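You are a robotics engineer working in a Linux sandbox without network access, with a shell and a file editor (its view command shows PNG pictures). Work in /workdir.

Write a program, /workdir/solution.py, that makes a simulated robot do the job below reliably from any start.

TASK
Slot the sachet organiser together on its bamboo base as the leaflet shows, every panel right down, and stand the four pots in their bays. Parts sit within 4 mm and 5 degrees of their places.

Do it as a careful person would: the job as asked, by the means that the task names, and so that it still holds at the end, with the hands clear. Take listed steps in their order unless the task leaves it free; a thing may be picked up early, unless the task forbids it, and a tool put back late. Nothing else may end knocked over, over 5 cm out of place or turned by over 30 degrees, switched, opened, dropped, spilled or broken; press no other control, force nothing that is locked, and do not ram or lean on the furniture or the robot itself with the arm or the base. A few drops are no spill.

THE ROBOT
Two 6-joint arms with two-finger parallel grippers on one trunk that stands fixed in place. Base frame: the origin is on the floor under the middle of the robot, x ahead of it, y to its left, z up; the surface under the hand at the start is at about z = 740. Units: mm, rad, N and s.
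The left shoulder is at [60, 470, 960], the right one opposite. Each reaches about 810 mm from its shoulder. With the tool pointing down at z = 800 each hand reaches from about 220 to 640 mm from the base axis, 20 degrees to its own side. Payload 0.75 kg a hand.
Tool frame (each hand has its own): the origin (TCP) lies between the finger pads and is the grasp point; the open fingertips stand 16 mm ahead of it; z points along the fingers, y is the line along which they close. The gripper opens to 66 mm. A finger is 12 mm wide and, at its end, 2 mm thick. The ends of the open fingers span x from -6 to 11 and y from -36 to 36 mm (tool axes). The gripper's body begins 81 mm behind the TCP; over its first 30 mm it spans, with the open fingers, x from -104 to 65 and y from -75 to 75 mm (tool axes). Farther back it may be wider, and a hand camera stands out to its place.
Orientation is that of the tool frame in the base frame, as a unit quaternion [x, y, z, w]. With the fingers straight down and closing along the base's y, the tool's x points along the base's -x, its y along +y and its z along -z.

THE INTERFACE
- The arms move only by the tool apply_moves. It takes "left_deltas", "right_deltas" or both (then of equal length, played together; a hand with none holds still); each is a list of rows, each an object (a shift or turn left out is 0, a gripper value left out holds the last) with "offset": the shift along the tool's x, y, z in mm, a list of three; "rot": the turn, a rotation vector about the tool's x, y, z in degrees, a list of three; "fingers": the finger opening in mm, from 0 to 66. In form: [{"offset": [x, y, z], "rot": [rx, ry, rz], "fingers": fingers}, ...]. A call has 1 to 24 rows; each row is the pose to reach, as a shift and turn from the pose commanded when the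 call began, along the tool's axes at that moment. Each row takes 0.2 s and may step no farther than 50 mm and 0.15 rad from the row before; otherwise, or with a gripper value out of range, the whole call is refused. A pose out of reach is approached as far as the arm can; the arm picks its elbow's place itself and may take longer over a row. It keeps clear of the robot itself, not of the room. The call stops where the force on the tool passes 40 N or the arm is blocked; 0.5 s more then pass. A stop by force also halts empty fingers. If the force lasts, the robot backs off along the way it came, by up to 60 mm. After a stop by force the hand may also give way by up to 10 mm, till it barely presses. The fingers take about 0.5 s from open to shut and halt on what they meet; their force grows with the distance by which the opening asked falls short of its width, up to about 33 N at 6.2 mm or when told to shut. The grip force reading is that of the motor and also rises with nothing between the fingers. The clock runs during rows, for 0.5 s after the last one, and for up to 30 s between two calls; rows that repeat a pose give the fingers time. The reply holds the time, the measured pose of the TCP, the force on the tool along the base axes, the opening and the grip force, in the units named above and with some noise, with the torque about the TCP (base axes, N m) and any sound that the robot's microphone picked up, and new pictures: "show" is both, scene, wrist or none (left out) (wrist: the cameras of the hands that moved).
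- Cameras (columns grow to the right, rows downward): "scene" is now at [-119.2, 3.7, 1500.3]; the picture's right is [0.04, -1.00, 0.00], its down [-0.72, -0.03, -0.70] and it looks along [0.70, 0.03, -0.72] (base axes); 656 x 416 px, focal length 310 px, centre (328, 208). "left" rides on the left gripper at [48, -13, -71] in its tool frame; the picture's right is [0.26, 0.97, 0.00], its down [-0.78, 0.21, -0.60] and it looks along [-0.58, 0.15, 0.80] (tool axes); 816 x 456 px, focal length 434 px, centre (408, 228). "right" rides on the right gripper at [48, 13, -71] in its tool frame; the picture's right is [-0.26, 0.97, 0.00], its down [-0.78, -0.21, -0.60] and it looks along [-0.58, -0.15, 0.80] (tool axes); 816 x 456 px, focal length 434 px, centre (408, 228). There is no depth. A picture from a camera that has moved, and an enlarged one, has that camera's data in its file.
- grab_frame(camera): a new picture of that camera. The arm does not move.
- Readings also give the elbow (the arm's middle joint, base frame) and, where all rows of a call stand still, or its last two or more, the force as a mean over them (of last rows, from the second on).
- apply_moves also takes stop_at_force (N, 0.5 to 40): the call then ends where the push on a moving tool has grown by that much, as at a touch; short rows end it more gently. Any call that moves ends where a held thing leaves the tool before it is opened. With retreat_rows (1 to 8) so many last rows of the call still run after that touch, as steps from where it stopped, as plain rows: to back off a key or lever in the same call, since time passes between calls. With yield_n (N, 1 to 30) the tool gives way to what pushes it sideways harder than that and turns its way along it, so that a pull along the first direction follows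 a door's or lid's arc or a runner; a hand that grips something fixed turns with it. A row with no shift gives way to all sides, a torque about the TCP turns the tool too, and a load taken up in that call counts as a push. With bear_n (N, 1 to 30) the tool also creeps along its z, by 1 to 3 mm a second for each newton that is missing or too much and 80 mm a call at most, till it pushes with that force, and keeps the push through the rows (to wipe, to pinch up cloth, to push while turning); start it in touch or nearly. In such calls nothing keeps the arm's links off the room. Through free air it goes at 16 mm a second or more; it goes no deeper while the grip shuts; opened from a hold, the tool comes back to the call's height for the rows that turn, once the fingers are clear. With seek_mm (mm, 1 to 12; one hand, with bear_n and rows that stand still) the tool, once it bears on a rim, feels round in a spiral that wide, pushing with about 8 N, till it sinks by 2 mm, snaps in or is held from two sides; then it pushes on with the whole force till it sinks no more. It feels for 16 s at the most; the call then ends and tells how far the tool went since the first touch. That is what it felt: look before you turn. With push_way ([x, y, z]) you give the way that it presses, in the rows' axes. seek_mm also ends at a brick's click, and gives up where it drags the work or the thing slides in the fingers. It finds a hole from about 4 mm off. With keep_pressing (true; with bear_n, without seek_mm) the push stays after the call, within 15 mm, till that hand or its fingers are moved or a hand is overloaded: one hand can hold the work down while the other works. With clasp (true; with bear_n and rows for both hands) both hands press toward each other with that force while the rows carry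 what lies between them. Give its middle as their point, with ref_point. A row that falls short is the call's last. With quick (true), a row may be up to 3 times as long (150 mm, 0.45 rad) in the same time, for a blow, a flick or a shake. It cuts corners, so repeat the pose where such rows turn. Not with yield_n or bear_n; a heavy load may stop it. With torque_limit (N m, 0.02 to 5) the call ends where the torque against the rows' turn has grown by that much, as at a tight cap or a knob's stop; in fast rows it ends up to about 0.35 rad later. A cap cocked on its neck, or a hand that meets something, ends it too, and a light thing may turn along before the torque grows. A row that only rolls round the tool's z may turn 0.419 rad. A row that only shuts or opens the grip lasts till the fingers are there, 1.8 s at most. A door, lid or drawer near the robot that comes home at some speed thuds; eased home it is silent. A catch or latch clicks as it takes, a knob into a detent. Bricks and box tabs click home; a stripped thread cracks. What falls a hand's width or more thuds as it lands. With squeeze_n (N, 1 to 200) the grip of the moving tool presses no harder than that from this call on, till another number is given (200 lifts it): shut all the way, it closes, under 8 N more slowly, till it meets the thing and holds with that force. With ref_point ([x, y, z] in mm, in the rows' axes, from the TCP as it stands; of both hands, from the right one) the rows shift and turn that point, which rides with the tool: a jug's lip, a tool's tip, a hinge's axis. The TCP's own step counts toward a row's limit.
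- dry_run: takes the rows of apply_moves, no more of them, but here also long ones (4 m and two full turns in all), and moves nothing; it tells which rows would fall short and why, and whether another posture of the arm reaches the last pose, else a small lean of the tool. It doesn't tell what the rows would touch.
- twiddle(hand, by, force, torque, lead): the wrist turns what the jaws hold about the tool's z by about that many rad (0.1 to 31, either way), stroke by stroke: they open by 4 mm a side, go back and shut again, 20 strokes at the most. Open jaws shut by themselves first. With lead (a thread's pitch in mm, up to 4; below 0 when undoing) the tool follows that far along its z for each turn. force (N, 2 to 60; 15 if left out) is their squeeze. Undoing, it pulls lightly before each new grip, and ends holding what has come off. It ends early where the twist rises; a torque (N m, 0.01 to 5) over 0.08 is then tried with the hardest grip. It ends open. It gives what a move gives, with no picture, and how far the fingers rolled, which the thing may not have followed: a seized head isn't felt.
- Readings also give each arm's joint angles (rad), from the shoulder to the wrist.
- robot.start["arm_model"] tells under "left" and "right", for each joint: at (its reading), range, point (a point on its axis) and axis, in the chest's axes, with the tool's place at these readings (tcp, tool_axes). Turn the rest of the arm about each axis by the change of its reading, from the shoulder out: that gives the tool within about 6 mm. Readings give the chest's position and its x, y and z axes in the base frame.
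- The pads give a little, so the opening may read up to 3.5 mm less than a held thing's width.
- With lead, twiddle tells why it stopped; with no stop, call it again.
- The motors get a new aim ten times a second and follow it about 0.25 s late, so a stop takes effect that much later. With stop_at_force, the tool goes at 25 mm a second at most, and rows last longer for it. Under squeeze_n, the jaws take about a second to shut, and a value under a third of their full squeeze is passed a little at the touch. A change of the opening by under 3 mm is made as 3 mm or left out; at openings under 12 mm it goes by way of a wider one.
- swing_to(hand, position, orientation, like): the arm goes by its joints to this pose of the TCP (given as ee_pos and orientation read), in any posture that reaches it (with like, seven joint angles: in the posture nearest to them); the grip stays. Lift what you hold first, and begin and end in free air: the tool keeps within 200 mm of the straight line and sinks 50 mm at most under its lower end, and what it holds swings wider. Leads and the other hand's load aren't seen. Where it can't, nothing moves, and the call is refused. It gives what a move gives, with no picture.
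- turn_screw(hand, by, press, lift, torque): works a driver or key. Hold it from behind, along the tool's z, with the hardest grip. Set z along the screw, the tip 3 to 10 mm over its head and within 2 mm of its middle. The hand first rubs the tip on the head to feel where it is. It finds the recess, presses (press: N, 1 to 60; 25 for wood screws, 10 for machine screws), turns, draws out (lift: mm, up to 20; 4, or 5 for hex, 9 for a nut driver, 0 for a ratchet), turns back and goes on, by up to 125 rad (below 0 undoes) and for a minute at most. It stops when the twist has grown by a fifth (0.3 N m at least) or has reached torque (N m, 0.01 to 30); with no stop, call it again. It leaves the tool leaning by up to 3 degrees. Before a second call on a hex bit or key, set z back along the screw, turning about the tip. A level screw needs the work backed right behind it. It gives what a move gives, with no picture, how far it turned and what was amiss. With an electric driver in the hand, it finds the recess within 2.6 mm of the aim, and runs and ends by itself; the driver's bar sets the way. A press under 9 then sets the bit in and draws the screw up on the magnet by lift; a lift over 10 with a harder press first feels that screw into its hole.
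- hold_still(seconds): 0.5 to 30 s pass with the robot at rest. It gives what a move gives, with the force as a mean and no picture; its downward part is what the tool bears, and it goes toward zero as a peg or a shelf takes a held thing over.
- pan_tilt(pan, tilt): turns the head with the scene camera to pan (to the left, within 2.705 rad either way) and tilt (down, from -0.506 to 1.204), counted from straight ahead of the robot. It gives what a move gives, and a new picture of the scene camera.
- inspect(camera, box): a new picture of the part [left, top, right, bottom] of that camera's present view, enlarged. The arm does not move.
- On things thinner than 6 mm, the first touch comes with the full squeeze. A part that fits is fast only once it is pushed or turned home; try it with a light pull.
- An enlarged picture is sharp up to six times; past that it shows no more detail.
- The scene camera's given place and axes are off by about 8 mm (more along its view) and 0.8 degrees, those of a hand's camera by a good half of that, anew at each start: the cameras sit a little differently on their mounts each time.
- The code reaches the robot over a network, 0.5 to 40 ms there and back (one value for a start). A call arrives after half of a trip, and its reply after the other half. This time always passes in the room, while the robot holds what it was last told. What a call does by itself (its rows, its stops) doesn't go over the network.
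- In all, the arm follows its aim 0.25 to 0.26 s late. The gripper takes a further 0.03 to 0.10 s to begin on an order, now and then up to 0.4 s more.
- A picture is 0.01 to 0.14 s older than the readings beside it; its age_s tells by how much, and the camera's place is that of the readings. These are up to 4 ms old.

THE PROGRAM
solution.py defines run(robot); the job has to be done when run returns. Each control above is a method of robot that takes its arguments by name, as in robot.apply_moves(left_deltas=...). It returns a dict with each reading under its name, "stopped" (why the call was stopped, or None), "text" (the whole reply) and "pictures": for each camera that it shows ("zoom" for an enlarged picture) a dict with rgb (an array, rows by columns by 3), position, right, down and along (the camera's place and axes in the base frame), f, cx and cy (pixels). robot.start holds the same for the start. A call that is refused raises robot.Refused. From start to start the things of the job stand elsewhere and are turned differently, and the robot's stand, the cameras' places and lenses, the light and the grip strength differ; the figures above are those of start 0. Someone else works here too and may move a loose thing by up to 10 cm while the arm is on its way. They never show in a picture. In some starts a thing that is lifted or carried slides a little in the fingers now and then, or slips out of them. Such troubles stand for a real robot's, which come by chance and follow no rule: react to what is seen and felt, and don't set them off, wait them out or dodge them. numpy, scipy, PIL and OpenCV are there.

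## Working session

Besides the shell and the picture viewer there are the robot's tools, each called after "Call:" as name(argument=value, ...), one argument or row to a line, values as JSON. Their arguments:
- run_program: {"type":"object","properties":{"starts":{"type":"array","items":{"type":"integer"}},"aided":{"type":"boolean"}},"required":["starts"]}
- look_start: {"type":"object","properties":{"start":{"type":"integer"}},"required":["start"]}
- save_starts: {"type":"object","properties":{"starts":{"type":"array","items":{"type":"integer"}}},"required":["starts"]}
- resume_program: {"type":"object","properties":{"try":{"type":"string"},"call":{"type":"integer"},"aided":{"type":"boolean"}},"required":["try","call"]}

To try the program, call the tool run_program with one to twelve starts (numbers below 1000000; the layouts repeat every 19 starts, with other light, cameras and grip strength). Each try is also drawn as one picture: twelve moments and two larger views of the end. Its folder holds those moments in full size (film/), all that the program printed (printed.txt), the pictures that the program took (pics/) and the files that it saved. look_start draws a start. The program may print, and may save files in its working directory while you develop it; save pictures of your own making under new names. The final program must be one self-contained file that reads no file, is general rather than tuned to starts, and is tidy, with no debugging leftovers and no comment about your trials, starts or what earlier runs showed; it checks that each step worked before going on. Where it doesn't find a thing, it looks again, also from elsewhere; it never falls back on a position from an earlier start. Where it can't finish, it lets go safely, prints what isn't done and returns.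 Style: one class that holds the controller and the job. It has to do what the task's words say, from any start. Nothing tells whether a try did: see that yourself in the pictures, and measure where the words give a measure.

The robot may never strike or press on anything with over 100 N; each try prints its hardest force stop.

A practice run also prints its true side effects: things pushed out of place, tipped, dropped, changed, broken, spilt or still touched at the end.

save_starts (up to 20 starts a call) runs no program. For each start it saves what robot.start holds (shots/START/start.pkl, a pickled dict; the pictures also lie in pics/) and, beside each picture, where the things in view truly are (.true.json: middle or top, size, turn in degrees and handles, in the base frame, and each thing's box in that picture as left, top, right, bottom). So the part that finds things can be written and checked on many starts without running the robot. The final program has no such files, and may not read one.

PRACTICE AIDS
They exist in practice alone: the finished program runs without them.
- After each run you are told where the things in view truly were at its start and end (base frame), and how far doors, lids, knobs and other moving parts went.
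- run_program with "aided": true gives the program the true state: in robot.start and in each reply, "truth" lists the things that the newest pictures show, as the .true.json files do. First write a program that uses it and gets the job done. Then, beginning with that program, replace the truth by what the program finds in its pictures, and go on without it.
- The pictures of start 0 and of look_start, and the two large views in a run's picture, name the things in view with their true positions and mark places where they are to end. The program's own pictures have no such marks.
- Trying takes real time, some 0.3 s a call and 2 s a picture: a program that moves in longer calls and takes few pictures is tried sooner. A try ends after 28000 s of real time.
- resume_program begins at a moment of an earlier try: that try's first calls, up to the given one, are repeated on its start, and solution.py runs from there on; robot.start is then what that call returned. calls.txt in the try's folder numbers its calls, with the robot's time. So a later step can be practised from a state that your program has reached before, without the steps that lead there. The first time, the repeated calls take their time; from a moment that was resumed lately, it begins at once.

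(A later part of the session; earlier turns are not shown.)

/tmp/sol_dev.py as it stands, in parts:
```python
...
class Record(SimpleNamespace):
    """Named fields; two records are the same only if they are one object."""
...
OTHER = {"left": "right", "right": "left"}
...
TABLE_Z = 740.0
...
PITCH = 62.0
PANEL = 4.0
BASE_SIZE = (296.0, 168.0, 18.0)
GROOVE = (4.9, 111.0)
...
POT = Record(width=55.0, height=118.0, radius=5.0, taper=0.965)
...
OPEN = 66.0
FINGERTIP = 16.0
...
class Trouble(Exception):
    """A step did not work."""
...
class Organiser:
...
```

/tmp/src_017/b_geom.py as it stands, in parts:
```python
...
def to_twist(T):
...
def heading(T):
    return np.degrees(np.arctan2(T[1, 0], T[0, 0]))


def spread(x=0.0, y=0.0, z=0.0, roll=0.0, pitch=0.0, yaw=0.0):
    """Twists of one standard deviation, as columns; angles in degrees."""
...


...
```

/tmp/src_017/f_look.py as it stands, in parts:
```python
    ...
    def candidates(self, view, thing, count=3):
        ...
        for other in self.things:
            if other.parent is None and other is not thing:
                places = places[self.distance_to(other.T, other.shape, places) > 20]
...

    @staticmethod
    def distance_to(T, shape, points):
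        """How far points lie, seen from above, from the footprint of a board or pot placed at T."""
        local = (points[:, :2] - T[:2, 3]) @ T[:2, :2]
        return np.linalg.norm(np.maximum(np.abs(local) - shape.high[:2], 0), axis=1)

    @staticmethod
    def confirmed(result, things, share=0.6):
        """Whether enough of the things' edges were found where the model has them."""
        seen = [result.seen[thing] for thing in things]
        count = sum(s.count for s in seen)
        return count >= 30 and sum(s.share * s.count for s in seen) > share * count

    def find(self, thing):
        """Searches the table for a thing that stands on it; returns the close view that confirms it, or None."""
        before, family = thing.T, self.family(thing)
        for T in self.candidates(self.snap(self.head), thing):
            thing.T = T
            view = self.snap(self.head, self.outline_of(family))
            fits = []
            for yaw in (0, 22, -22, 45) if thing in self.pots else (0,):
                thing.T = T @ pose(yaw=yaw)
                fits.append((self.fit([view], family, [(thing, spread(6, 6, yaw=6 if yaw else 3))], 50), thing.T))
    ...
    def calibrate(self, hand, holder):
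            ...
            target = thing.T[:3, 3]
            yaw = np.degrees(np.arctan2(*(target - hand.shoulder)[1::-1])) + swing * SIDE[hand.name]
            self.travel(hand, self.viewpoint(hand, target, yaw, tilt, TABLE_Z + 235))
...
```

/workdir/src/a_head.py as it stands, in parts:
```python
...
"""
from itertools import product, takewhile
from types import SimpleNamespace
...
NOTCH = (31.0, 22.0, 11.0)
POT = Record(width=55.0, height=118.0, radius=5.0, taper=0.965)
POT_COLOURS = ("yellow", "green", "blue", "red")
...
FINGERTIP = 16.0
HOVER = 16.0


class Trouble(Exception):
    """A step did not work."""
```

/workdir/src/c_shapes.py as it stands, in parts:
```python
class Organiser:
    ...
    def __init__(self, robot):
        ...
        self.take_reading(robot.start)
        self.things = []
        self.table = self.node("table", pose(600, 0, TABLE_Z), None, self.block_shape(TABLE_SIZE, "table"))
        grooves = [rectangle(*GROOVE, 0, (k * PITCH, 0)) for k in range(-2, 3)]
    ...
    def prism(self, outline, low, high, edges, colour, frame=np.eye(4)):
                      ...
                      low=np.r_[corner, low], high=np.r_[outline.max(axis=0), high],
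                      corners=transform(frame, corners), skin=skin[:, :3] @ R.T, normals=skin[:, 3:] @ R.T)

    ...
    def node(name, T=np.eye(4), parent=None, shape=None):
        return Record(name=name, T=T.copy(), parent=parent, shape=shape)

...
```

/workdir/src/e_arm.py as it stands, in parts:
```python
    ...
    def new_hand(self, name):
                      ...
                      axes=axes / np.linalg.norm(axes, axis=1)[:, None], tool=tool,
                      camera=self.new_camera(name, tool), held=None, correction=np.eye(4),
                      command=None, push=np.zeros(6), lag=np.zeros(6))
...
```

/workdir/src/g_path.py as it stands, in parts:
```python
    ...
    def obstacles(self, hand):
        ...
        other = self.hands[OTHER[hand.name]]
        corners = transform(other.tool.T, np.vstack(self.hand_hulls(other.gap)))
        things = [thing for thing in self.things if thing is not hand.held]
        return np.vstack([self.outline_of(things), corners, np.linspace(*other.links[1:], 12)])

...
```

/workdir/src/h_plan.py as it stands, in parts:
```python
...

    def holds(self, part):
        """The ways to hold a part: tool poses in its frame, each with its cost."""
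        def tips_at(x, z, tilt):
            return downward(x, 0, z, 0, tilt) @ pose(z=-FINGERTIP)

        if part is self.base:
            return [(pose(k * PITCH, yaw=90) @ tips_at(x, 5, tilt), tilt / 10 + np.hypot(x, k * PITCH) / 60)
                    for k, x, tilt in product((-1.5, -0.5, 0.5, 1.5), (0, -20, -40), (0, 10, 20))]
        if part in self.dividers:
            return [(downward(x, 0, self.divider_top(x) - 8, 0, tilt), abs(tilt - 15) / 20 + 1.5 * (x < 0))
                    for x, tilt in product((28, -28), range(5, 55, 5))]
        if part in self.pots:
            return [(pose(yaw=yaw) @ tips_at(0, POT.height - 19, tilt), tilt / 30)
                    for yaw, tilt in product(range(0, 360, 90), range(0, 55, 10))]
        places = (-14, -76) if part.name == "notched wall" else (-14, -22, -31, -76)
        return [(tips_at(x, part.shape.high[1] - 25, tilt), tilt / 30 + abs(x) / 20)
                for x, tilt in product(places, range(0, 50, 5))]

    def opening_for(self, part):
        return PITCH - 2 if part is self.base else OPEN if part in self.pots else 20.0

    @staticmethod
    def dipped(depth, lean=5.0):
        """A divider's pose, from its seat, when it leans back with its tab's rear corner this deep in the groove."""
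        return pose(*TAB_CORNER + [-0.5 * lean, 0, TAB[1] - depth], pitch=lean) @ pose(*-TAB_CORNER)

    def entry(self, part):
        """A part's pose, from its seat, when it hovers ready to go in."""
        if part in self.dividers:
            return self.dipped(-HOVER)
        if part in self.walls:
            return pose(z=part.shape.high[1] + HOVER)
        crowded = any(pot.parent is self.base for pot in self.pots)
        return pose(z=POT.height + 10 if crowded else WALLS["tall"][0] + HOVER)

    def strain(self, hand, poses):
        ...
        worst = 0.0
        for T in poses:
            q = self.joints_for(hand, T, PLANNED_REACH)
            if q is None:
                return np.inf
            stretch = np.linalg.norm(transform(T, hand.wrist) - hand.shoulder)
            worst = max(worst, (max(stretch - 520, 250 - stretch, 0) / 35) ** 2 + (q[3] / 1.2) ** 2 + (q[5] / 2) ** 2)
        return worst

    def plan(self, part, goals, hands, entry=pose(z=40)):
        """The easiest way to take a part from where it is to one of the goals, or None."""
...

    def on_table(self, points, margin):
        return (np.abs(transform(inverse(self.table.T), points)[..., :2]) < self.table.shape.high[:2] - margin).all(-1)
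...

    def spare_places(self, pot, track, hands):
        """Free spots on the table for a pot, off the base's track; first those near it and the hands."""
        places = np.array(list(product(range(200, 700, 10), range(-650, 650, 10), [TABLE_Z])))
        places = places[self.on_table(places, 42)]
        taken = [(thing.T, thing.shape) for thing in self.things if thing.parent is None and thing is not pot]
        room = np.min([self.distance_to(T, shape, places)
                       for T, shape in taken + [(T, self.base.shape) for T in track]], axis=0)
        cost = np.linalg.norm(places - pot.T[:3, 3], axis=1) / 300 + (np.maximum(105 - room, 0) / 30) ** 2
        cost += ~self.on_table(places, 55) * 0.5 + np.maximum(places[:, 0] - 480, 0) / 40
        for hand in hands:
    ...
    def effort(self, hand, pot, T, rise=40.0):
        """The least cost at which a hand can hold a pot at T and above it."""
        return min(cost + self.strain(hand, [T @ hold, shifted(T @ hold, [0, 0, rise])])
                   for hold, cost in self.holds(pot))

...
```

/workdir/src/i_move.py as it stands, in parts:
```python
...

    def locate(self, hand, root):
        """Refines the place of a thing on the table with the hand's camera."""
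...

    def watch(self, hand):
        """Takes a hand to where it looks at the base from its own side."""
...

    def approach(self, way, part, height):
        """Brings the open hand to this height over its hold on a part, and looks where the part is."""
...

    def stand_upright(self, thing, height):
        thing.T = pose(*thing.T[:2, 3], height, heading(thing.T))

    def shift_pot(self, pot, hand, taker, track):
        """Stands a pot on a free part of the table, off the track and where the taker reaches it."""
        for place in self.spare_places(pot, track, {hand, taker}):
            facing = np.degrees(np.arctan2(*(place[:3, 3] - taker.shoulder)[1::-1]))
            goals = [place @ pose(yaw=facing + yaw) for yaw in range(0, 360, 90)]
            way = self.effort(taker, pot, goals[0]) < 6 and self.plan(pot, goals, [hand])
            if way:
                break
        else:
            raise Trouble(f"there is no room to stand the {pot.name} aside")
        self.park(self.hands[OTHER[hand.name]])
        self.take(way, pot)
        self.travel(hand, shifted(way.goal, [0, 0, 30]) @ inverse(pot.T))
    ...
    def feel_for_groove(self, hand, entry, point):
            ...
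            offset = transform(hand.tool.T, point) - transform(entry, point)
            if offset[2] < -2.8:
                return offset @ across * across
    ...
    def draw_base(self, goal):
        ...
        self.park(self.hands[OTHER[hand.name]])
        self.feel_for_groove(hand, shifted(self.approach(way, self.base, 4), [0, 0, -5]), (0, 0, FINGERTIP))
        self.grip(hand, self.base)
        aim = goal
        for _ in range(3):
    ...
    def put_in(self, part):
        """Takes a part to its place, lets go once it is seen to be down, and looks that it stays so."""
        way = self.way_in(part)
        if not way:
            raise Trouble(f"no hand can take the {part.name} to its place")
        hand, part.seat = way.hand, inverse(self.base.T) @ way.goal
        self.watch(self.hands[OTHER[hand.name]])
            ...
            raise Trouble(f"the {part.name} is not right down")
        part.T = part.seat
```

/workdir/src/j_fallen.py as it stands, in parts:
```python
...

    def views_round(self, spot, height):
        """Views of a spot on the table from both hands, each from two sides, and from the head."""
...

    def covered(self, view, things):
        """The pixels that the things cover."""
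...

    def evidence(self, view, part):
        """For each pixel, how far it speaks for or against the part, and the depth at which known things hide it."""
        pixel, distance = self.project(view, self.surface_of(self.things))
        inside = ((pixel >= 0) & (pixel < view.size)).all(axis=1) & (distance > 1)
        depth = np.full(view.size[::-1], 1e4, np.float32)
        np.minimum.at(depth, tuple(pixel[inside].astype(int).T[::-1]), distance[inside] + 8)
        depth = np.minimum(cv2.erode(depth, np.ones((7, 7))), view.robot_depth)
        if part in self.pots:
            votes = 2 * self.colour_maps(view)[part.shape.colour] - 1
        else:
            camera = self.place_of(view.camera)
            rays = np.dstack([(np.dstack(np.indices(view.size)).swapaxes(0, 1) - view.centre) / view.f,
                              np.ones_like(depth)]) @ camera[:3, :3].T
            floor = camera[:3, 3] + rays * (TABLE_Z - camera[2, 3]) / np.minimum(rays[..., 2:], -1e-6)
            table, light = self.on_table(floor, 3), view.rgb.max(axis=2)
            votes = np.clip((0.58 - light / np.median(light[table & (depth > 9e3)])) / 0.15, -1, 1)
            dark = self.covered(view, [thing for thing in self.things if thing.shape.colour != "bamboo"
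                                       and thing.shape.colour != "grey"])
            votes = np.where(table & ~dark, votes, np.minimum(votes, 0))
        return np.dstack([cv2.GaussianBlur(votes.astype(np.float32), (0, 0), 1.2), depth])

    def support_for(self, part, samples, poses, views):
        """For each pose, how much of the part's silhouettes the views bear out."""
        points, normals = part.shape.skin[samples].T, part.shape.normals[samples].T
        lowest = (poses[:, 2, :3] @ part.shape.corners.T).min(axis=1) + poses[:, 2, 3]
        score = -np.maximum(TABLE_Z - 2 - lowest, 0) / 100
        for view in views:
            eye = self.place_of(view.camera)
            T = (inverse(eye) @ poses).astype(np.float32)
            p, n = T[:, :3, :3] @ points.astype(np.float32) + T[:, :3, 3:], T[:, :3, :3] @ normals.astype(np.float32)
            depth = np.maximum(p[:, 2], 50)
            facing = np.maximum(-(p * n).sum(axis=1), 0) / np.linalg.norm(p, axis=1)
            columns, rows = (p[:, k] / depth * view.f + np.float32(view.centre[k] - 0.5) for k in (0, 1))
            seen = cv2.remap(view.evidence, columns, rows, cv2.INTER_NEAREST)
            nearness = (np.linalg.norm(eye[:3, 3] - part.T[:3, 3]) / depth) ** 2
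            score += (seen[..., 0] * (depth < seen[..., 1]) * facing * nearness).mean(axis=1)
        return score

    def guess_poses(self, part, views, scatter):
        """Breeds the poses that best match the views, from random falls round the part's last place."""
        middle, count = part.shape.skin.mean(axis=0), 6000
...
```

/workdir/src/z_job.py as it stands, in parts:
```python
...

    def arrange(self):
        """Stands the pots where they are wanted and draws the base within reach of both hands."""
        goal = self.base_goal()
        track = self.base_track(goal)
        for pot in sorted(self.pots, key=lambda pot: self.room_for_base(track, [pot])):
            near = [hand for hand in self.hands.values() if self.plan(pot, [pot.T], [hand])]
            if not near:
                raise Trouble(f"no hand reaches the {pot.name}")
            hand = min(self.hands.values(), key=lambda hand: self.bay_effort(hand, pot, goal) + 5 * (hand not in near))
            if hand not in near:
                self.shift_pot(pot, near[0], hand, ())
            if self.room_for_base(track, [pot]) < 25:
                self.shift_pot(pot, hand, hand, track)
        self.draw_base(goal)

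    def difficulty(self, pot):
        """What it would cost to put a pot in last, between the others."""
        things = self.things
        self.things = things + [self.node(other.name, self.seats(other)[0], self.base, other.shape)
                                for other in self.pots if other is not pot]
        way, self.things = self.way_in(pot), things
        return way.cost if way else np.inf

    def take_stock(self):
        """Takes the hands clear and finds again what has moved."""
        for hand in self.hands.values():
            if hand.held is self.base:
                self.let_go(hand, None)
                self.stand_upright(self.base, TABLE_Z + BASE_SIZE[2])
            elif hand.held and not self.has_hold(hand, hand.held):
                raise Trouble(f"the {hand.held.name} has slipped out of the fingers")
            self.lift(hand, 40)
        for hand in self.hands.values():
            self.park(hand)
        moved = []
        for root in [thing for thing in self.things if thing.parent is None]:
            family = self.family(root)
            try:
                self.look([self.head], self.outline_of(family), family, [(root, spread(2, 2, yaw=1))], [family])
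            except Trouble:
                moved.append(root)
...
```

```bash
cd /workdir; cp -r src /tmp/src_018; python3 - <<'E'
def sub(f,a,b):
    s=open(f).read(); assert s.count(a)==1,(f,a,s.count(a)); open(f,'w').write(s.replace(a,b))
def cut(f,a,b,new):
    s=open(f).read(); assert s.count(a)==1,(f,a); i=s.index(a); j=s.index(b,i) if b else len(s); open(f,'w').write(s[:i]+new+s[j:])
A,C,E_,G,H,I,J,Z=['src/%s.py'%n for n in 'a_head c_shapes e_arm g_path h_plan i_move j_fallen z_job'.split()]
sub(A,'''HOVER = 16.0
''','''HOVER = 16.0
UP = np.array([0.0, 0.0, 1.0])

# What the fingers close on: a panel's faces, a pot, or the land between two grooves or slots.
FACE_GRIP = Record(width=PANEL, opening=20.0)
POT_GRIP = Record(width=POT.width, opening=OPEN)
LAND_GRIP = Record(width=PITCH - GROOVE[0], opening=PITCH - 2)
''')
sub(A,'radius=5.0, taper=0.965)','radius=5.0, taper=0.965, label=104.0)')
sub(E_,'held=None, correction','held=None, hold=None, correction')
sub(C,'''        return Record(name=name, T=T.copy(), parent=parent, shape=shape)''','''        return Record(name=name, T=T.copy(), parent=parent, shape=shape, done=False)''')
sub(C,'skin=skin[:, :3] @ R.T, normals=skin[:, 3:] @ R.T)','''skin=skin[:, :3] @ R.T, normals=skin[:, 3:] @ R.T,
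                      middle=R @ skin[:, :3].mean(axis=0))''')
# ---- paths
sub(G,'''    @staticmethod
    def clearance(''','''    def hand_points(self, opening):
        """Points all over a hand, in the tool's frame."""
        return np.vstack([np.linspace(a, b, 5) for hull in self.hand_hulls(opening) for a, b in combinations(hull, 2)])

    @staticmethod
    def clearance(''')
sub(G,'''        for T in poses:
            points = transform(inverse(T), obstacles)
            rooms.append(min(40, transform(T, np.vstack(hulls))[:, 2].min() - TABLE_Z))
''','''        for T in poses:
            corners = transform(T, np.vstack(hulls))
            rooms.append(min(40, corners[:, 2].min() - TABLE_Z))
            nearby = ((obstacles > corners.min(axis=0) - 40) & (obstacles < corners.max(axis=0) + 40)).all(axis=1)
            points = transform(inverse(T), obstacles[nearby])
''')
sub(G,'''        corners = transform(other.tool.T, np.vstack(self.hand_hulls(other.gap)))
        things = [thing for thing in self.things if thing is not hand.held]
        return np.vstack([self.outline_of(things), corners, np.linspace(*other.links[1:], 12)])''','''        return np.vstack([self.outline_of([thing for thing in self.things if thing is not hand.held]),
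                          transform(other.tool.T, self.hand_points(other.gap)), np.linspace(*other.links[1:], 12)])''')
sub(A,'import product, takewhile','import combinations, product, takewhile')
# ---- planning
cut(H,'    def holds(self','    @staticmethod\n    def dipped','''    def holds(self, part):
        """The usual ways to hold a part: a tool pose in its frame, the way out of it, a grip and a cost."""
        def tips_at(x, z, tilt):
            return downward(x, 0, z, 0, tilt) @ pose(z=-FINGERTIP)

        if part is self.base:
            holds = [(pose(k * PITCH, yaw=90) @ tips_at(x, 5, tilt), tilt / 10 + np.hypot(x, k * PITCH) / 60)
                     for k, x, tilt in product((-1.5, -0.5, 0.5, 1.5), (0, -20, -40), (0, 10, 20))]
        elif part in self.dividers:
            holds = [(downward(x, 0, self.divider_top(x) - 8, 0, tilt), abs(tilt - 15) / 20 + 1.5 * (x < 0))
                     for x, tilt in product((28, -28), range(5, 55, 5))]
        elif part in self.pots:
            holds = [(pose(yaw=yaw) @ tips_at(0, POT.height - 19, tilt), tilt / 30)
                     for yaw, tilt in product(range(0, 360, 90), range(0, 55, 10))]
        else:
            places = (-14, -76) if part.name == "notched wall" else (-14, -22, -31, -76)
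            holds = [(pose(yaw=yaw) @ tips_at(x, part.shape.high[1] - 25, tilt), tilt / 30 + abs(x) / 20)
                     for yaw, x, tilt in product((0, 180), places, range(0, 50, 5))]
        grip = LAND_GRIP if part is self.base else POT_GRIP if part in self.pots else FACE_GRIP
        return [Record(T=T, out=UP, grip=grip, cost=cost) for T, cost in holds]

    @staticmethod
    def backed_off(hold, distance):
        """A hold's tool pose, drawn back on its way out."""
        return shifted(hold.T, distance * hold.out)

    @staticmethod
    def present_hold(hand):
        return Record(T=inverse(hand.held.T), out=hand.hold.out, grip=hand.hold.grip, cost=0.0)

    def holder_of(self, part):
        return next((hand for hand in self.hands.values() if hand.held is part), None)

''')
cut(H,'    def plan(self','    def on_table(self','''    def crowding(self, hold, poses, obstacles, comfort=7.0, least=1.0):
        """What it costs that the open hand comes near the obstacles; infinite if it comes too near."""
        room = self.clearance(self.hand_hulls(hold.grip.opening), poses, obstacles).min()
        return (3.5 * max(1 - room / comfort, 0)) ** 2 if room > least else np.inf

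    @staticmethod
    def cheapest(ways, extra):
        """The way that costs least with its extra cost, which is slow to work out; None if none will do."""
        best, least = None, np.inf
        for way in sorted(ways, key=lambda way: way.cost):
            if way.cost < least:
                way.cost += extra(way)
                best, least = (way, way.cost) if way.cost < least else (best, least)
        return best

    def ways_to(self, part, goals, entry, choices):
        """Those of the pairs of a hand and a hold that can bring a part to one of the goals."""
        ways, others = [], self.surface_of(set(self.things) - {part})
        for (hand, hold), goal in product(choices, goals):
            cost = hold.cost + self.strain(hand, [goal @ hold.T, goal @ entry @ hold.T])
            if cost < np.inf and hold.T[2, 2] < -0.45:
                ways.append(Record(hand=hand, hold=hold, goal=goal,
                                   cost=cost + self.crowding(hold, [goal @ hold.T], others)))
        return [way for way in ways if way.cost < np.inf]

    def easiest_pick(self, part, ways, extra=lambda way: 0):
        """The best of the ways to take hold of a part as it lies, or None."""
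        start, everything = self.place_of(part), self.surface_of(self.things)
        for way in ways:
            way.poses = [start @ self.backed_off(way.hold, distance) for distance in (0, 25, 50)]
            way.cost += 0.5 * self.strain(way.hand, way.poses[::2] + [shifted(way.poses[0], 50 * UP)])
        return self.cheapest(ways, lambda way: self.crowding(way.hold, way.poses, everything) + extra(way))

    def plan(self, part, goals, hands, entry=pose(z=40)):
        """The easiest way for one hand to take a part from where it is to one of the goals, or None."""
        hand = self.holder_of(part)
        if hand:
            return self.cheapest(self.ways_to(part, goals, entry, [(hand, self.present_hold(hand))]), lambda way: 0)
        return self.easiest_pick(part, self.ways_to(part, goals, entry, product(hands, self.holds(part))))

    def goals_of(self, part):
        return [self.base.T @ seat for seat in self.seats(part)]

''')
sub(H,'''        return min(cost + self.strain(hand, [T @ hold, shifted(T @ hold, [0, 0, rise])])
                   for hold, cost in self.holds(pot))''','''        return min(hold.cost + self.strain(hand, [T @ hold.T, T @ self.backed_off(hold, rise)])
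                   for hold in self.holds(pot))''')
sub(H,'''        taken = [(thing.T, thing.shape) for thing in self.things if thing.parent is None and thing is not pot]
        room = np.min([self.distance_to(T, shape, places)
                       for T, shape in taken + [(T, self.base.shape) for T in track]], axis=0)
        cost = np.linalg.norm(places - pot.T[:3, 3], axis=1) / 300 + (np.maximum(105 - room, 0) / 30) ** 2
''','''        taken = [self.surface_of(set(self.things) - {part})] + [transform(T, self.base.shape.skin) for T in track]
        room = KDTree(np.vstack(taken)[:, :2]).query(places[:, :2])[0]
        cost = np.linalg.norm(places - self.place_of(part)[:3, 3], axis=1) / 300
        cost += (np.maximum(105 - room, 0) / 30) ** 2
''')
sub(H,'''def spare_places(self, pot, track, hands):
        """Free spots on the table for a pot,''','''def spare_places(self, part, track, hands):
        """Free spots on the table for a part,''')
# ---- moving
cut(I,'    def locate(self','    def watch(self','''    @staticmethod
    def stands_on_table(thing):
        return thing.parent is None and thing.T[2, 2] > 1 - 1e-9

    @staticmethod
    def tumble(part, shift, turn):
        """A spread in all directions about a part's middle, as twists in its own frame."""
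        twists = spread(shift, shift, shift, 2 * turn, turn, turn)
        twists[:3] += np.cross(part.shape.middle, twists[3:].T).T
        return twists

    def freedom(self, root, shift):
        """How a thing that rides on no other may lie off its place in the model."""
        return spread(shift, shift, yaw=shift / 2) if self.stands_on_table(root) else self.tumble(root, shift, shift / 2)

    def locate(self, hand, thing):
        """Refines the place of a thing, or of the board that it is in, with the hand's camera."""
        root = thing.parent if thing.parent in self.things else thing
        family = self.family(root)
        self.look([hand.camera, self.head], self.outline_of(family), family, [(root, self.freedom(root, 4))], [family])

''')
cut(I,'    def approach(self','    def stand_upright','''    def approach(self, way, part, distance):
        """Brings the open hand this near its hold on a part, and looks where the part is."""
        def near(distance):
            return self.place_of(part) @ self.backed_off(way.hold, distance)

        self.travel(way.hand, near(50), way.hold.grip.opening)
        self.glide(way.hand, near(distance), pace=6, fingers=way.hold.grip.opening)
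        self.locate(way.hand, part)
        self.settle(way.hand, near(distance), (3, 2, 6))
        return near(0)

    @staticmethod
    def has_hold(hand):
        return max(hand.hold.grip.width - 4, 1.5) < hand.gap < hand.hold.grip.width + 1.5

    def grip(self, way, part):
        """Closes a hand on a part, which the fingers then square up."""
        hand, hold = way.hand, way.hold
        if hold.grip is LAND_GRIP:
            self.feel_for_groove(hand, shifted(self.approach(way, part, 4), -5 * UP), (0, 0, FINGERTIP))
        else:
            T = self.approach(way, part, 30 if part in self.pots else 36)
            self.glide(hand, T, pace=6)
            self.settle(hand, T)
        self.set_fingers(hand, 0)
        hand.hold = hold
        if not self.has_hold(hand):
            self.open_hand(hand)
            if part in self.parts and not self.holder_of(part):
                self.lose(part)
            raise Trouble(f"the {hand.name} hand did not get hold of the {part.name}")
        self.attach(part, hand.tool)
        hand.held = part
        if part is not self.base:
            part.T = from_twist(to_twist(part.T @ hold.T) * [1, 0, 1, 0, 1, 0]) @ inverse(hold.T)

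    def take(self, way, part):
        """Picks a part up, unless the hand has it already, and lifts it clear of what it stood in."""
        if way.hand.held is not part:
            self.grip(way, part)
            self.lift(way.hand, 40)

    def open_hand(self, hand):
        """Eases the hand's push, opens it and draws it back the way it came."""
        hand.held = None
        self.relax(hand)
        self.set_fingers(hand, hand.gap + 3)
        self.set_fingers(hand, hand.hold.grip.opening)
        out = hand.tool.T[:3, :3] @ hand.hold.T[:3, :3].T @ hand.hold.out
        if out[2] < 0.97:
            self.glide(hand, shifted(hand.tool.T, 45 * out), pace=6)
        else:
            self.lift(hand, 45)

    def let_go(self, hand, parent):
        """Leaves what a hand holds where it is, riding on the parent."""
        self.attach(hand.held, parent)
        self.open_hand(hand)

''')
cut(I,'    def shift_pot(self','        self.take(way, pot)','''    def shift_pot(self, pot, hand, taker, track):
        """Stands a pot on a free part of the table, off the track and where the taker reaches it."""
        spots = []
        for place in self.spare_places(pot, track, {hand, taker}):
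            goals = [place @ pose(yaw=bearing(place[:3, 3] - taker.shoulder) + yaw) for yaw in range(0, 360, 90)]
            spots += [goals] if self.effort(taker, pot, goals[0]) < 6 else []
        if not spots:
            raise Trouble(f"there is no room to stand the {pot.name} aside")
        way = next(filter(None, (self.plan(pot, goals, [hand]) for goals in spots)), None) or self.fetch(pot, spots[0])
        hand = way.hand
        self.park(self.hands[OTHER[hand.name]])
''')
sub(I,'offset[2] < -2.8','offset[2] < -1.8')
sub(I,'''        self.feel_for_groove(hand, shifted(self.approach(way, self.base, 4), [0, 0, -5]), (0, 0, FINGERTIP))
        self.grip(hand, self.base)
''','''        self.grip(way, self.base)
''')
sub(I,'''        way = self.way_in(part)
        if not way:
            raise Trouble(f"no hand can take the {part.name} to its place")
''','''        way = self.fetch(part, self.goals_of(part), self.entry(part))
''')
sub(I,'''        part.T = part.seat
''','''        part.T, part.done = part.seat, True
''')
sub('src/b_geom.py','def spread(','''def bearing(direction):
    return np.degrees(np.arctan2(direction[1], direction[0]))


def spread(''')
sub('src/b_geom.py','return np.degrees(np.arctan2(T[1, 0], T[0, 0]))','return bearing(T[:, 0])')
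sub('src/f_look.py','np.degrees(np.arctan2(*(target - hand.shoulder)[1::-1]))','bearing(target - hand.shoulder)')
sub('src/f_look.py','if other.parent is None and other is not thing:','if self.stands_on_table(other) and other is not thing:')
# ---- fallen parts
cut(J,'    def views_round','    def covered','''    def lose(self, part):
        """Takes a part out of the model until it is found again."""
        self.attach(part, None)
        self.things, part.done = [thing for thing in self.things if thing is not part], False

    def views_round(self, spot, height):
        """Views of a spot on the table from each empty hand, from two sides, and from the head."""
        views = []
        for hand in [hand for hand in self.hands.values() if not hand.held]:
            for swing, tilt in ((30, 0), (-30, 12)):
                yaw = bearing(spot - hand.shoulder) + swing
                self.travel(hand, self.viewpoint(hand, spot, yaw, tilt, TABLE_Z + height), OPEN)
                view = self.snap(hand.camera)
                self.fit([view], [self.table, *self.things], [(hand.tool, spread(1, 1, 1, 0.25, 0.25, 0.25))])
                view.camera = self.node(hand.name, self.place_of(hand.camera))
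                views.append(view)
            self.park(hand)
        free = [(view.camera, spread(0.7, 0.7, 0.7, 0.15, 0.15, 0.15)) for view in views]
        free += [(thing, self.freedom(thing, 2)) for thing in self.things if thing.parent is None]
        views.append(self.snap(self.head, [spot, spot + 100 * UP], 230))
        self.fit(views, [self.table, *self.things], free, 60)
        return views

''')
cut(J,'    def evidence(self',None,'''    def evidence(self, view, part):
        """For each pixel: how far it speaks for or against the part, its lettering, and the depth of what is known."""
        pixel, distance = self.project(view, self.surface_of(self.things))
        inside = ((pixel >= 0) & (pixel < view.size)).all(axis=1) & (distance > 1)
        depth = np.full(view.size[::-1], 1e4, np.float32)
        np.minimum.at(depth, tuple(pixel[inside].astype(int).T[::-1]), distance[inside] + 8)
        depth = np.minimum(cv2.erode(depth, np.ones((7, 7))), view.robot_depth)
        if part in self.pots:
            votes = 2 * self.colour_maps(view)[part.shape.colour] - 1
        else:
            eye, pixels = self.place_of(view.camera), np.indices(view.size).T
            rays = np.dstack([(pixels - view.centre) / view.f, np.ones_like(depth)]) @ eye[:3, :3].T
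            table = self.on_table(eye[:3, 3] + rays * (TABLE_Z - eye[2, 3]) / np.minimum(rays[..., 2:], -1e-6), 3)
            light = view.rgb.max(axis=2)
            votes = np.interp(light / np.median(light[table & (depth > 9e3)]), (0.25, 0.5, 0.75), (1, 0, -1))
            explained = self.covered(view, [thing for thing in self.things if thing in self.parts])
            votes = np.where(table & ~explained, votes, np.minimum(votes, 0))
        lettering = cv2.morphologyEx(view.rgb.min(axis=2), cv2.MORPH_TOPHAT, np.ones((11, 11)))
        return np.dstack([cv2.GaussianBlur(np.dstack([votes, lettering]).astype(np.float32), (0, 0), 1.2), depth])

    def support_for(self, part, samples, poses, views, channel=0):
        """For each pose of a part, the evidence in the views at those samples of its skin that they show."""
        points, normals = np.float32(part.shape.skin[samples].T), np.float32(part.shape.normals[samples].T)
        lowest = (poses[:, 2, :3] @ part.shape.corners.T).min(axis=1) + poses[:, 2, 3]
        score = -np.maximum(TABLE_Z - 2 - lowest, 0) / 100
        for view in views:
            eye = self.place_of(view.camera)
            T = np.float32(inverse(eye) @ poses)
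            p, n = T[:, :3, :3] @ points + T[:, :3, 3:], T[:, :3, :3] @ normals
            depth = np.maximum(p[:, 2], 50)
            area = np.maximum(-(p * n).sum(axis=1), 0) / np.linalg.norm(p, axis=1)
            area *= (np.linalg.norm(eye[:3, 3] - part.T[:3, 3]) / depth) ** 2
            columns, rows = (np.float32(p[:, k] / depth * view.f + view.centre[k] - 0.5) for k in (0, 1))
            seen = cv2.remap(view.evidence, columns, rows, cv2.INTER_NEAREST)
            score += (seen[..., channel] * (depth < seen[..., 2]) * area).mean(axis=1)
        return score

    def guess_poses(self, part, views, scatter):
        """Breeds the poses whose silhouettes best match the views, from random falls round the part's last place."""
        middle, count = part.shape.middle, 20000
        turns = self.random.normal(size=(count, 3)) * np.radians([20, 10, 60])
        turns[::3] *= 6
        poses = np.tile(np.eye(4), (count, 1, 1))
        poses[:, :3, :3] = part.T[:3, :3] @ Rotation.from_euler("ZYX", turns).as_matrix()
        poses[:, :2, 3] = transform(part.T, middle)[:2] + self.random.normal(size=(count, 2)) * scatter
        poses[:, :3, 3] -= poses[:, :3, :3] @ middle
        poses[:, 2, 3] = TABLE_Z + self.random.exponential(18, count) - (poses[:, 2, :3] @ part.shape.corners.T).min(1)
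        for keep, rounds, size, detail in ((1500, 15, 1, 80), (300, 60, 0.6, 150), (100, 150, 0.3, 300)):
            samples = self.random.choice(len(part.shape.skin), detail, replace=False)
            scores = self.support_for(part, samples, poses, views)
            best = np.argsort(-scores)[:keep]
            poses, scores = poses[best], scores[best]
            for _ in range(rounds):
                steps = self.random.normal(size=(keep, 6)) * size * self.random.random((keep, 6)) ** 2
                moves = np.tile(np.eye(4), (keep, 1, 1))
                moves[:, :3, :3] = Rotation.from_rotvec(steps[:, 3:] * [0.7, 0.4, 0.4]).as_matrix()
                moves[:, :3, 3] = middle + 30 * steps[:, :3] - moves[:, :3, :3] @ middle
                trials = self.support_for(part, samples, poses @ moves, views)
                poses = np.where((trials > scores)[:, None, None], poses @ moves, poses)
                scores = np.maximum(trials, scores)
        return poses[np.argsort(-scores)]

    def recognise(self, part, views):
        """Finds a part's pose in the views, by its silhouettes and then by its edges; returns whether it is there."""
        def fitted(guess):
            part.T = guess
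            results = [self.fit(views, [part], [(part, self.tumble(part, size, size / 2))], 40) for size in (4, 1.5)]
            return Record(T=part.T, result=results[-1])

        def about_middle(**turn):
            return pose(*part.shape.middle, **turn) @ pose(*-part.shape.middle)

        for view in views:
            view.evidence = self.evidence(view, part)
        guesses, outlines = [], []
        for guess in self.guess_poses(part, views, 60):
            outline = transform(guess, part.shape.corners)
            if len(guesses) < 12 and all(other.query(outline)[0].max() > 10 for other in outlines):
                guesses, outlines = guesses + [guess], outlines + [KDTree(outline)]
        fits = sorted(map(fitted, guesses), key=lambda fit: -fit.result.score)[:3]
        fits += [fitted(fit.T @ about_middle(yaw=45) if part in self.pots else fit.T @ about_middle(roll=180))
                 for fit in fits]
        best = max(fits, key=lambda fit: fit.result.score)
        if part in self.pots:
            ends = np.array([best.T, best.T @ pose(z=POT.height, roll=180)])
            skin = part.shape.skin
            label = np.flatnonzero((np.abs(skin[:, 2] - POT.label) < 3) & (np.abs(skin[:, :2]).min(axis=1) < 14))
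            best = fitted(ends[np.argmax(self.support_for(part, label, ends, views, 1))])
        part.T = best.T
        return self.confirmed(best.result, [part], 0.5)

    def search(self, part):
        """Finds a part that has fallen, in whatever pose it lies, and notes any that it has knocked away."""
        last = part.T
        for height, scatter in ((290, 0), (340, 120), (250, 300)):
            part.T = last
            if scatter:
                wide = self.snap(self.head)
                wide.evidence = self.evidence(wide, part)
                part.T = shifted(last, (self.guess_poses(part, [wide], scatter)[0] - last)[:3, 3] * [1, 1, 0])
            views = self.views_round(np.r_[transform(part.T, part.shape.middle)[:2], TABLE_Z], height)
            if self.recognise(part, views):
                break
        else:
            part.T = last
            raise Trouble(f"cannot find the {part.name}")
        self.things.append(part)
        if part in self.pots and part.T[2, 2] > 0.999 and abs(part.T[2, 3] - TABLE_Z) < 4:
            self.stand_upright(part, TABLE_Z)
        for seat in self.seats(part):
            off = transform(inverse(self.base.T @ seat) @ part.T, part.shape.corners) - part.shape.corners
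            if np.abs(off[:, 2]).max() < 2.5 and np.abs(off).max() < 5:
                part.parent, part.T, part.seat, part.done = self.base, seat, seat, True
        others = [other for other in self.parts if other in self.things and other is not part]
        seen = self.fit(views, others, [(other, self.tumble(other, 1, 0.5)) for other in others if not other.done]
                        + [(self.base, spread(0.5, 0.5))], 1).seen
        for other in others:
            if seen[other].count > 80 and seen[other].share < 0.25 and not self.holder_of(other):
                self.lose(other)
''')
open('src/k_relay.py','w').write('''
    # ------------------------------------------------------------------ picking up and handing over

    def odd_holds(self, part):
        """Ways to hold a part from any side, and a panel by two of its slots, for when no usual one will do."""
        shape, spots = part.shape, []
        if part in self.pots:
            spots += [(pose(z=z, yaw=yaw), POT_GRIP, 0) for z in (25, 45, 70, 95) for yaw in (0, 90)]
        else:
            margin = cv2.distanceTransform(np.pad(shape.raster, 1), cv2.DIST_L2, 3)[1::8, 1::8] / 2
            for cell in np.argwhere(margin > 9):
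                if cell[1] % 4 == 1 and cell[0] % 3 == 0:
                    x, z = 4 * cell[::-1] + shape.low[:2]
                    spots.append((pose(x, 0, z), FACE_GRIP, max(16 - margin[tuple(cell)], 0) / 5))
        holds = []
        for (spot, grip, cost), angle, flip in product(spots, range(0, 360, 20), (0, 180)):
            T = spot @ pose(pitch=angle) @ pose(z=-FINGERTIP, yaw=flip)
            behind = transform(T, [0, 0, -32])[::2]
            if grip is POT_GRIP or (behind < shape.low[:2]).any() or (behind > shape.high[:2]).any():
                holds.append(Record(T=T, out=-T[:3, 2], grip=grip, cost=cost))
        if part not in self.pots:
            lands = ([(PITCH / 2, 55), (-PITCH / 2, 40)] if part in self.dividers
                     else [(k * PITCH, shape.high[1] / 2 - 10) for k in (-1.5, -0.5, 0.5, 1.5)])
            for (x, z), side, angle, flip in product(lands, (1, -1), range(-24, 25, 8), (0, 180)):
                T = pose(x, side * (PANEL / 2 + 5), z, 90 * side, angle - 90) @ pose(z=-FINGERTIP, yaw=flip)
                holds.append(Record(T=T, out=np.array([0, side, 0]), grip=LAND_GRIP, cost=3 + abs(angle) / 12))
        for hold in holds:
            hold.cost += np.linalg.norm(transform(hold.T, [0, 0, FINGERTIP]) - shape.middle) / 25
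        return holds

    def interference(self, given, taken):
        """What it costs that two hands come near each other while they have these holds on one part."""
        aloft = pose(z=2 * TABLE_Z)
        giver = np.vstack([transform(aloft @ self.backed_off(given, distance), self.hand_points(given.grip.opening))
                           for distance in (0, 45)])
        return self.crowding(taken, [aloft @ self.backed_off(taken, distance) for distance in (0, 50)], giver, 25, 8)

    def detour(self, hand, hold, ways):
        """What it costs to get a part from this hold into the other hand, for one of the ways."""
        onward = [Record(hold=way.hold, cost=way.cost) for way in ways if way.hand is not hand]
        best = self.cheapest(onward, lambda way: self.interference(hold, way.hold))
        return min(best.cost if best else np.inf, min(way.cost for way in ways) + 15)

    def hand_over(self, giver, ways):
        """Passes a part to the other hand: for one of the ways, or else so that the giver can take it back for one."""
        part, taker, given = giver.held, self.hands[OTHER[giver.name]], self.present_hold(giver)
        offers = [(way.hold, way.cost) for way in ways if way.hand is taker]
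        spare = [hold for hold in self.odd_holds(part) if hold.grip is not LAND_GRIP and hold.cost < 4]
        offers += [(hold, hold.cost + 6 + self.detour(taker, hold, ways)) for hold in self.random.permutation(spare)[:40]]
        offers = [(hold, cost + self.interference(given, hold)) for hold, cost in offers]
        meetings, others = [], self.surface_of(set(self.things) - {part})
        for turn in Rotation.random(1500, self.random).as_matrix():
            T = pose(*self.random.uniform((350, -80, TABLE_Z + 200), (430, 80, TABLE_Z + 290)))
            T[:3, :3] = turn
            T = T @ pose(*-part.shape.middle)
            cost = self.strain(giver, [T @ given.T, T @ self.backed_off(given, 50)]) + 3 * (1 + (T @ given.T)[2, 2]) ** 2
            meetings += [Record(hand=taker, hold=hold, T=T, cost=cost + price + 3 * (1 + (T @ hold.T)[2, 2]) ** 2)
                         for hold, price in offers if cost + price < np.inf]

        def awkwardness(way):
            strain = self.strain(taker, [way.T @ way.hold.T, way.T @ self.backed_off(way.hold, 55)])
            clear = strain < np.inf and min(
                *self.clearance(self.hand_hulls(OPEN, part), [way.T @ given.T], others),
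                *self.clearance(self.hand_hulls(OPEN), [way.T @ way.hold.T], others)) > 25
            return strain if clear else np.inf

        way = self.cheapest(meetings, awkwardness)
        if not way:
            raise Trouble(f"the hands cannot pass the {part.name} between them")
        self.park(taker)
        self.travel(giver, way.T @ given.T)
        self.grip(way, part)
        self.open_hand(giver)
        self.park(giver)

    def fetch(self, part, goals, entry=pose(z=40)):
        """The way to take a part to one of the goals; if need be it is first picked up anyhow and handed over."""
        hands = self.hands.values()
        for _ in range(4):
            way = self.plan(part, goals, hands, entry)
            if way:
                return way
            ways = self.ways_to(part, goals, entry, product(hands, self.holds(part)))
            if not ways:
                break
            if self.holder_of(part):
                self.hand_over(self.holder_of(part), ways)
                continue
            picks = [Record(hand=hand, hold=hold, cost=hold.cost + 3 * (1 + (self.place_of(part) @ hold.T)[2, 2]))
                     for hand, hold in product(hands, self.holds(part) + self.odd_holds(part))]
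            least = min(way.cost for way in ways)
            way = self.easiest_pick(part, picks, lambda way: self.detour(way.hand, way.hold, ways) - least)
            if not way:
                raise Trouble(f"no hand can get hold of the {part.name}")
            self.park(self.hands[OTHER[way.hand.name]])
            self.take(way, part)
        raise Trouble(f"no hand can take the {part.name} to its place")
''')
cut(Z,'    def arrange(self',None,'''    def arrange(self):
        """Stands the pots where they are wanted and draws the base within reach of both hands."""
        goal, hands = self.base_goal(), self.hands.values()
        track = self.base_track(goal)
        for pot in sorted(self.pots, key=lambda pot: (not self.holder_of(pot), self.room_for_base(track, [pot]))):
            standing = self.stands_on_table(pot)
            near = [hand for hand in hands if standing and self.plan(pot, [pot.T], [hand])]
            hand = min(hands, key=lambda hand: self.bay_effort(hand, pot, goal) + 5 * (hand not in near))
            if near and hand not in near:
                self.shift_pot(pot, near[0], hand, ())
            if not standing or self.room_for_base(track, [pot]) < 25:
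                self.shift_pot(pot, hand, hand, track)
        self.draw_base(goal)

    def difficulty(self, pot):
        """What it would cost to put a pot in last, between the others."""
        things = self.things
        self.things = things + [self.node(other.name, self.seats(other)[0], self.base, other.shape)
                                for other in self.pots if other is not pot]
        way, self.things = self.plan(pot, self.goals_of(pot), self.hands.values(), self.entry(pot)), things
        return way.cost if way else np.inf

    def next_part(self):
        """The part that is in hand, else the next panel, else the pot that the others would hinder most."""
        waiting = [part for part in self.parts if not part.done]
        urgent = [part for part in waiting if self.holder_of(part)] + [part for part in waiting if part not in self.pots]
        return urgent[0] if urgent else max(waiting, key=self.difficulty, default=None)

    def take_stock(self):
        """Takes the hands clear and finds again what has moved or fallen."""
        for hand in self.hands.values():
            if hand.held is self.base:
                self.let_go(hand, None)
                self.stand_upright(self.base, TABLE_Z + BASE_SIZE[2])
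            elif hand.held and not self.has_hold(hand):
                self.lose(hand.held)
                hand.held = None
            self.lift(hand, 40)
        for hand in self.hands.values():
            self.park(hand)
        for root in [thing for thing in self.things if thing.parent is None]:
            family = self.family(root)
            try:
                self.look([self.head], self.outline_of(family), family, [(root, self.freedom(root, 2))], [family])
            except Trouble:
                if not (self.stands_on_table(root) and self.find(root)) and root in self.parts:
                    self.lose(root)
        for part in self.parts + self.parts:
            if part not in self.things:
                self.search(part)

    def set_down(self, hand):
        """Lowers what a hand holds onto a free part of the table and lets go."""
        part, others = hand.held, self.surface_of(set(self.things) - {hand.held})
        corners = transform(self.place_of(part), part.shape.corners)
        foot = np.r_[corners[:, :2].mean(axis=0), corners[:, 2].min() + 2]
        poses = [shifted(hand.tool.T, place[:3, 3] - foot) for place in self.spare_places(part, (), [hand])]
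        poses = [T for T in poses if self.strain(hand, [T, shifted(T, 40 * UP)]) < np.inf] or [hand.tool.T]
        rooms = self.clearance(self.hand_hulls(OPEN, part), [shifted(T, 20 * UP) for T in poses], others)
        self.travel(hand, shifted(poses[np.argmax(rooms)], 40 * UP))
        self.glide(hand, poses[np.argmax(rooms)], pace=4)
        self.let_go(hand, None)

    def give_up(self):
        for hand in self.hands.values():
            with suppress(Trouble, self.robot.Refused):
                if hand.held in self.parts and self.has_hold(hand):
                    self.set_down(hand)
                elif hand.held:
                    self.let_go(hand, None)
                self.lift(hand, 40)
                self.park(hand)
        print("Not in place: " + ", ".join(part.name for part in self.parts if not part.done) + ".")

    def work(self):
        """Does what is left of the job, and looks it over with the hands clear."""
        if not self.prepared:
            self.prepare()
            self.prepared = True
        if not self.arranged:
            self.arrange()
            self.arranged = True
        while self.next_part():
            self.put_in(self.next_part())
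            if all(part.done for part in self.parts):
                self.take_stock()

    def run(self):
        """Works until the job is done; after a mishap it takes stock and goes on."""
        for mishaps in range(MISHAPS):
            try:
                if mishaps and self.prepared:
                    self.take_stock()
                self.work()
                print("The organiser is together and the pots stand in their bays.")
                return
            except (Trouble, self.robot.Refused) as trouble:
                print(f"Mishap: {trouble}.")
        self.give_up()


def run(robot):
    Organiser(robot).run()
''')
sub(A,'HOVER = 16.0\n','HOVER = 16.0\nMISHAPS = 14\n')
sub(A,'from itertools','from contextlib import suppress\nfrom itertools')
sub(C,'        self.things = []\n','        self.things, self.prepared, self.arranged = [], False, False\n')
E
cat > t35.py <<'E'
from w2 import *
import glob,re
ims=[]; prev={}
sel=sys.argv[1:] or [f[14:16]+'-'+f[-5] for f in sorted(glob.glob('runs/018_*/ck_drop*.pkl'))]
for a in sel:
    r,d=a.split('-'); o=reshape(load('018_start'+r,'drop'+d)); p=o.fallen; t=time.time()
    if a=='40-4': continue
    for n in prev.get(r,[]): o.things.append(n); o.parts.append(n)
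    roots=[t for t in o.things if t.parent is None and t.shape.colour in('grey','bamboo')]
    o.fit(o.views,[o.table]+o.things,[(x,spread(4,4,yaw=2)) for x in roots]+[(v.camera,spread(.7,.7,.7,.15,.15,.15)) for v in o.views[:4]],60)
    ok=o.recognise(p,o.views); mid=(p.shape.corners.min(0)+p.shape.corners.max(0))/2
    res=o.fit(o.views,[p],[(p,o.tumble(p,1,.5))])
    tr=[t for t in o.truth if p.name.split()[0]+' ' in t['name']+' ' and 'holder' not in t['name'] and not t['name'].startswith('yellow') or t['name'].startswith(p.name.split()[0])]
    def err(T):
        c=transform(T,mid); t=min(tr,key=lambda t:np.linalg.norm(c-t['centre'])); return '%.0f/%.0f'%(np.linalg.norm(c-t['centre']),np.degrees(np.arccos(T[2,2]))-(t.get('tilt') or 0))
    print(a,p.name[:7],'%.0fs'%(time.time()-t),ok,'%.0f %.2f'%(res.score,res.seen[p].share),err(p.T),end=' | ')
    prev.setdefault(r,[]).append(o.node(p.name,p.T,None,p.shape))
    o.things.append(p); o.views=None; dev.Record=Record
    class Pk(pickle.Pickler):
        def reducer_override(s,x): return (mkrec,(),dict(vars(x))) if type(x).__name__=='Record' and not isinstance(x,type) else NotImplemented
    Pk(open(f'runs/018_start{r}/ck_found{d}.pkl','wb')).dump((o.n,vars(o)))
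E
python3 t35.py
```

```text
30-1 divider 5s True 331 0.84 5/-0 | 30-2 divider 6s True 283 0.73 4/-0 | 30-3 tall wa 7s True 289 0.79 4/-0 | 30-4 low wal 7s True 274 0.71 4/0 | 30-5 green p 5s True 220 0.80 5/2 | 33-1 divider 5s True 338 0.89 6/-1 | 33-2 tall wa 7s True 319 0.85 4/-1 | 33-3 blue po 6s True 350 0.78 5/2 | 33-4 red pot 5s True 341 0.90 6/1 | 36-1 divider 5s True 314 0.88 11/0 | 36-2 divider 5s False 148 0.46 10/-3 | 36-3 tall wa 7s True 305 0.74 10/-1 | 36-4 low wal 6s True 320 0.76 18/36 | 36-5 blue po 5s True 275 0.96 8/1 | 36-6 red pot 5s True 383 0.88 9/0 | 37-1 tall wa 7s True 299 0.74 4/0 | 37-2 low wal 6s False 104 0.30 17/77 | 37-3 blue po 6s True 368 0.82 4/0 | 37-4 red pot 5s True 371 0.77 6/1 | 40-1 low wal 6s True 312 0.78 13/-0 | 40-2 notched 5s True 344 0.89 13/-5 | 40-3 blue po 5s True 365 0.83 13/1 | 43-1 low wal 6s True 320 0.79 6/-0 | 43-2 notched 5s False 149 0.38 69/89 | 43-3 blue po 5s True 388 0.90 4/1 | 43-4 red pot 5s True 292 0.83 7/-1 | 
```

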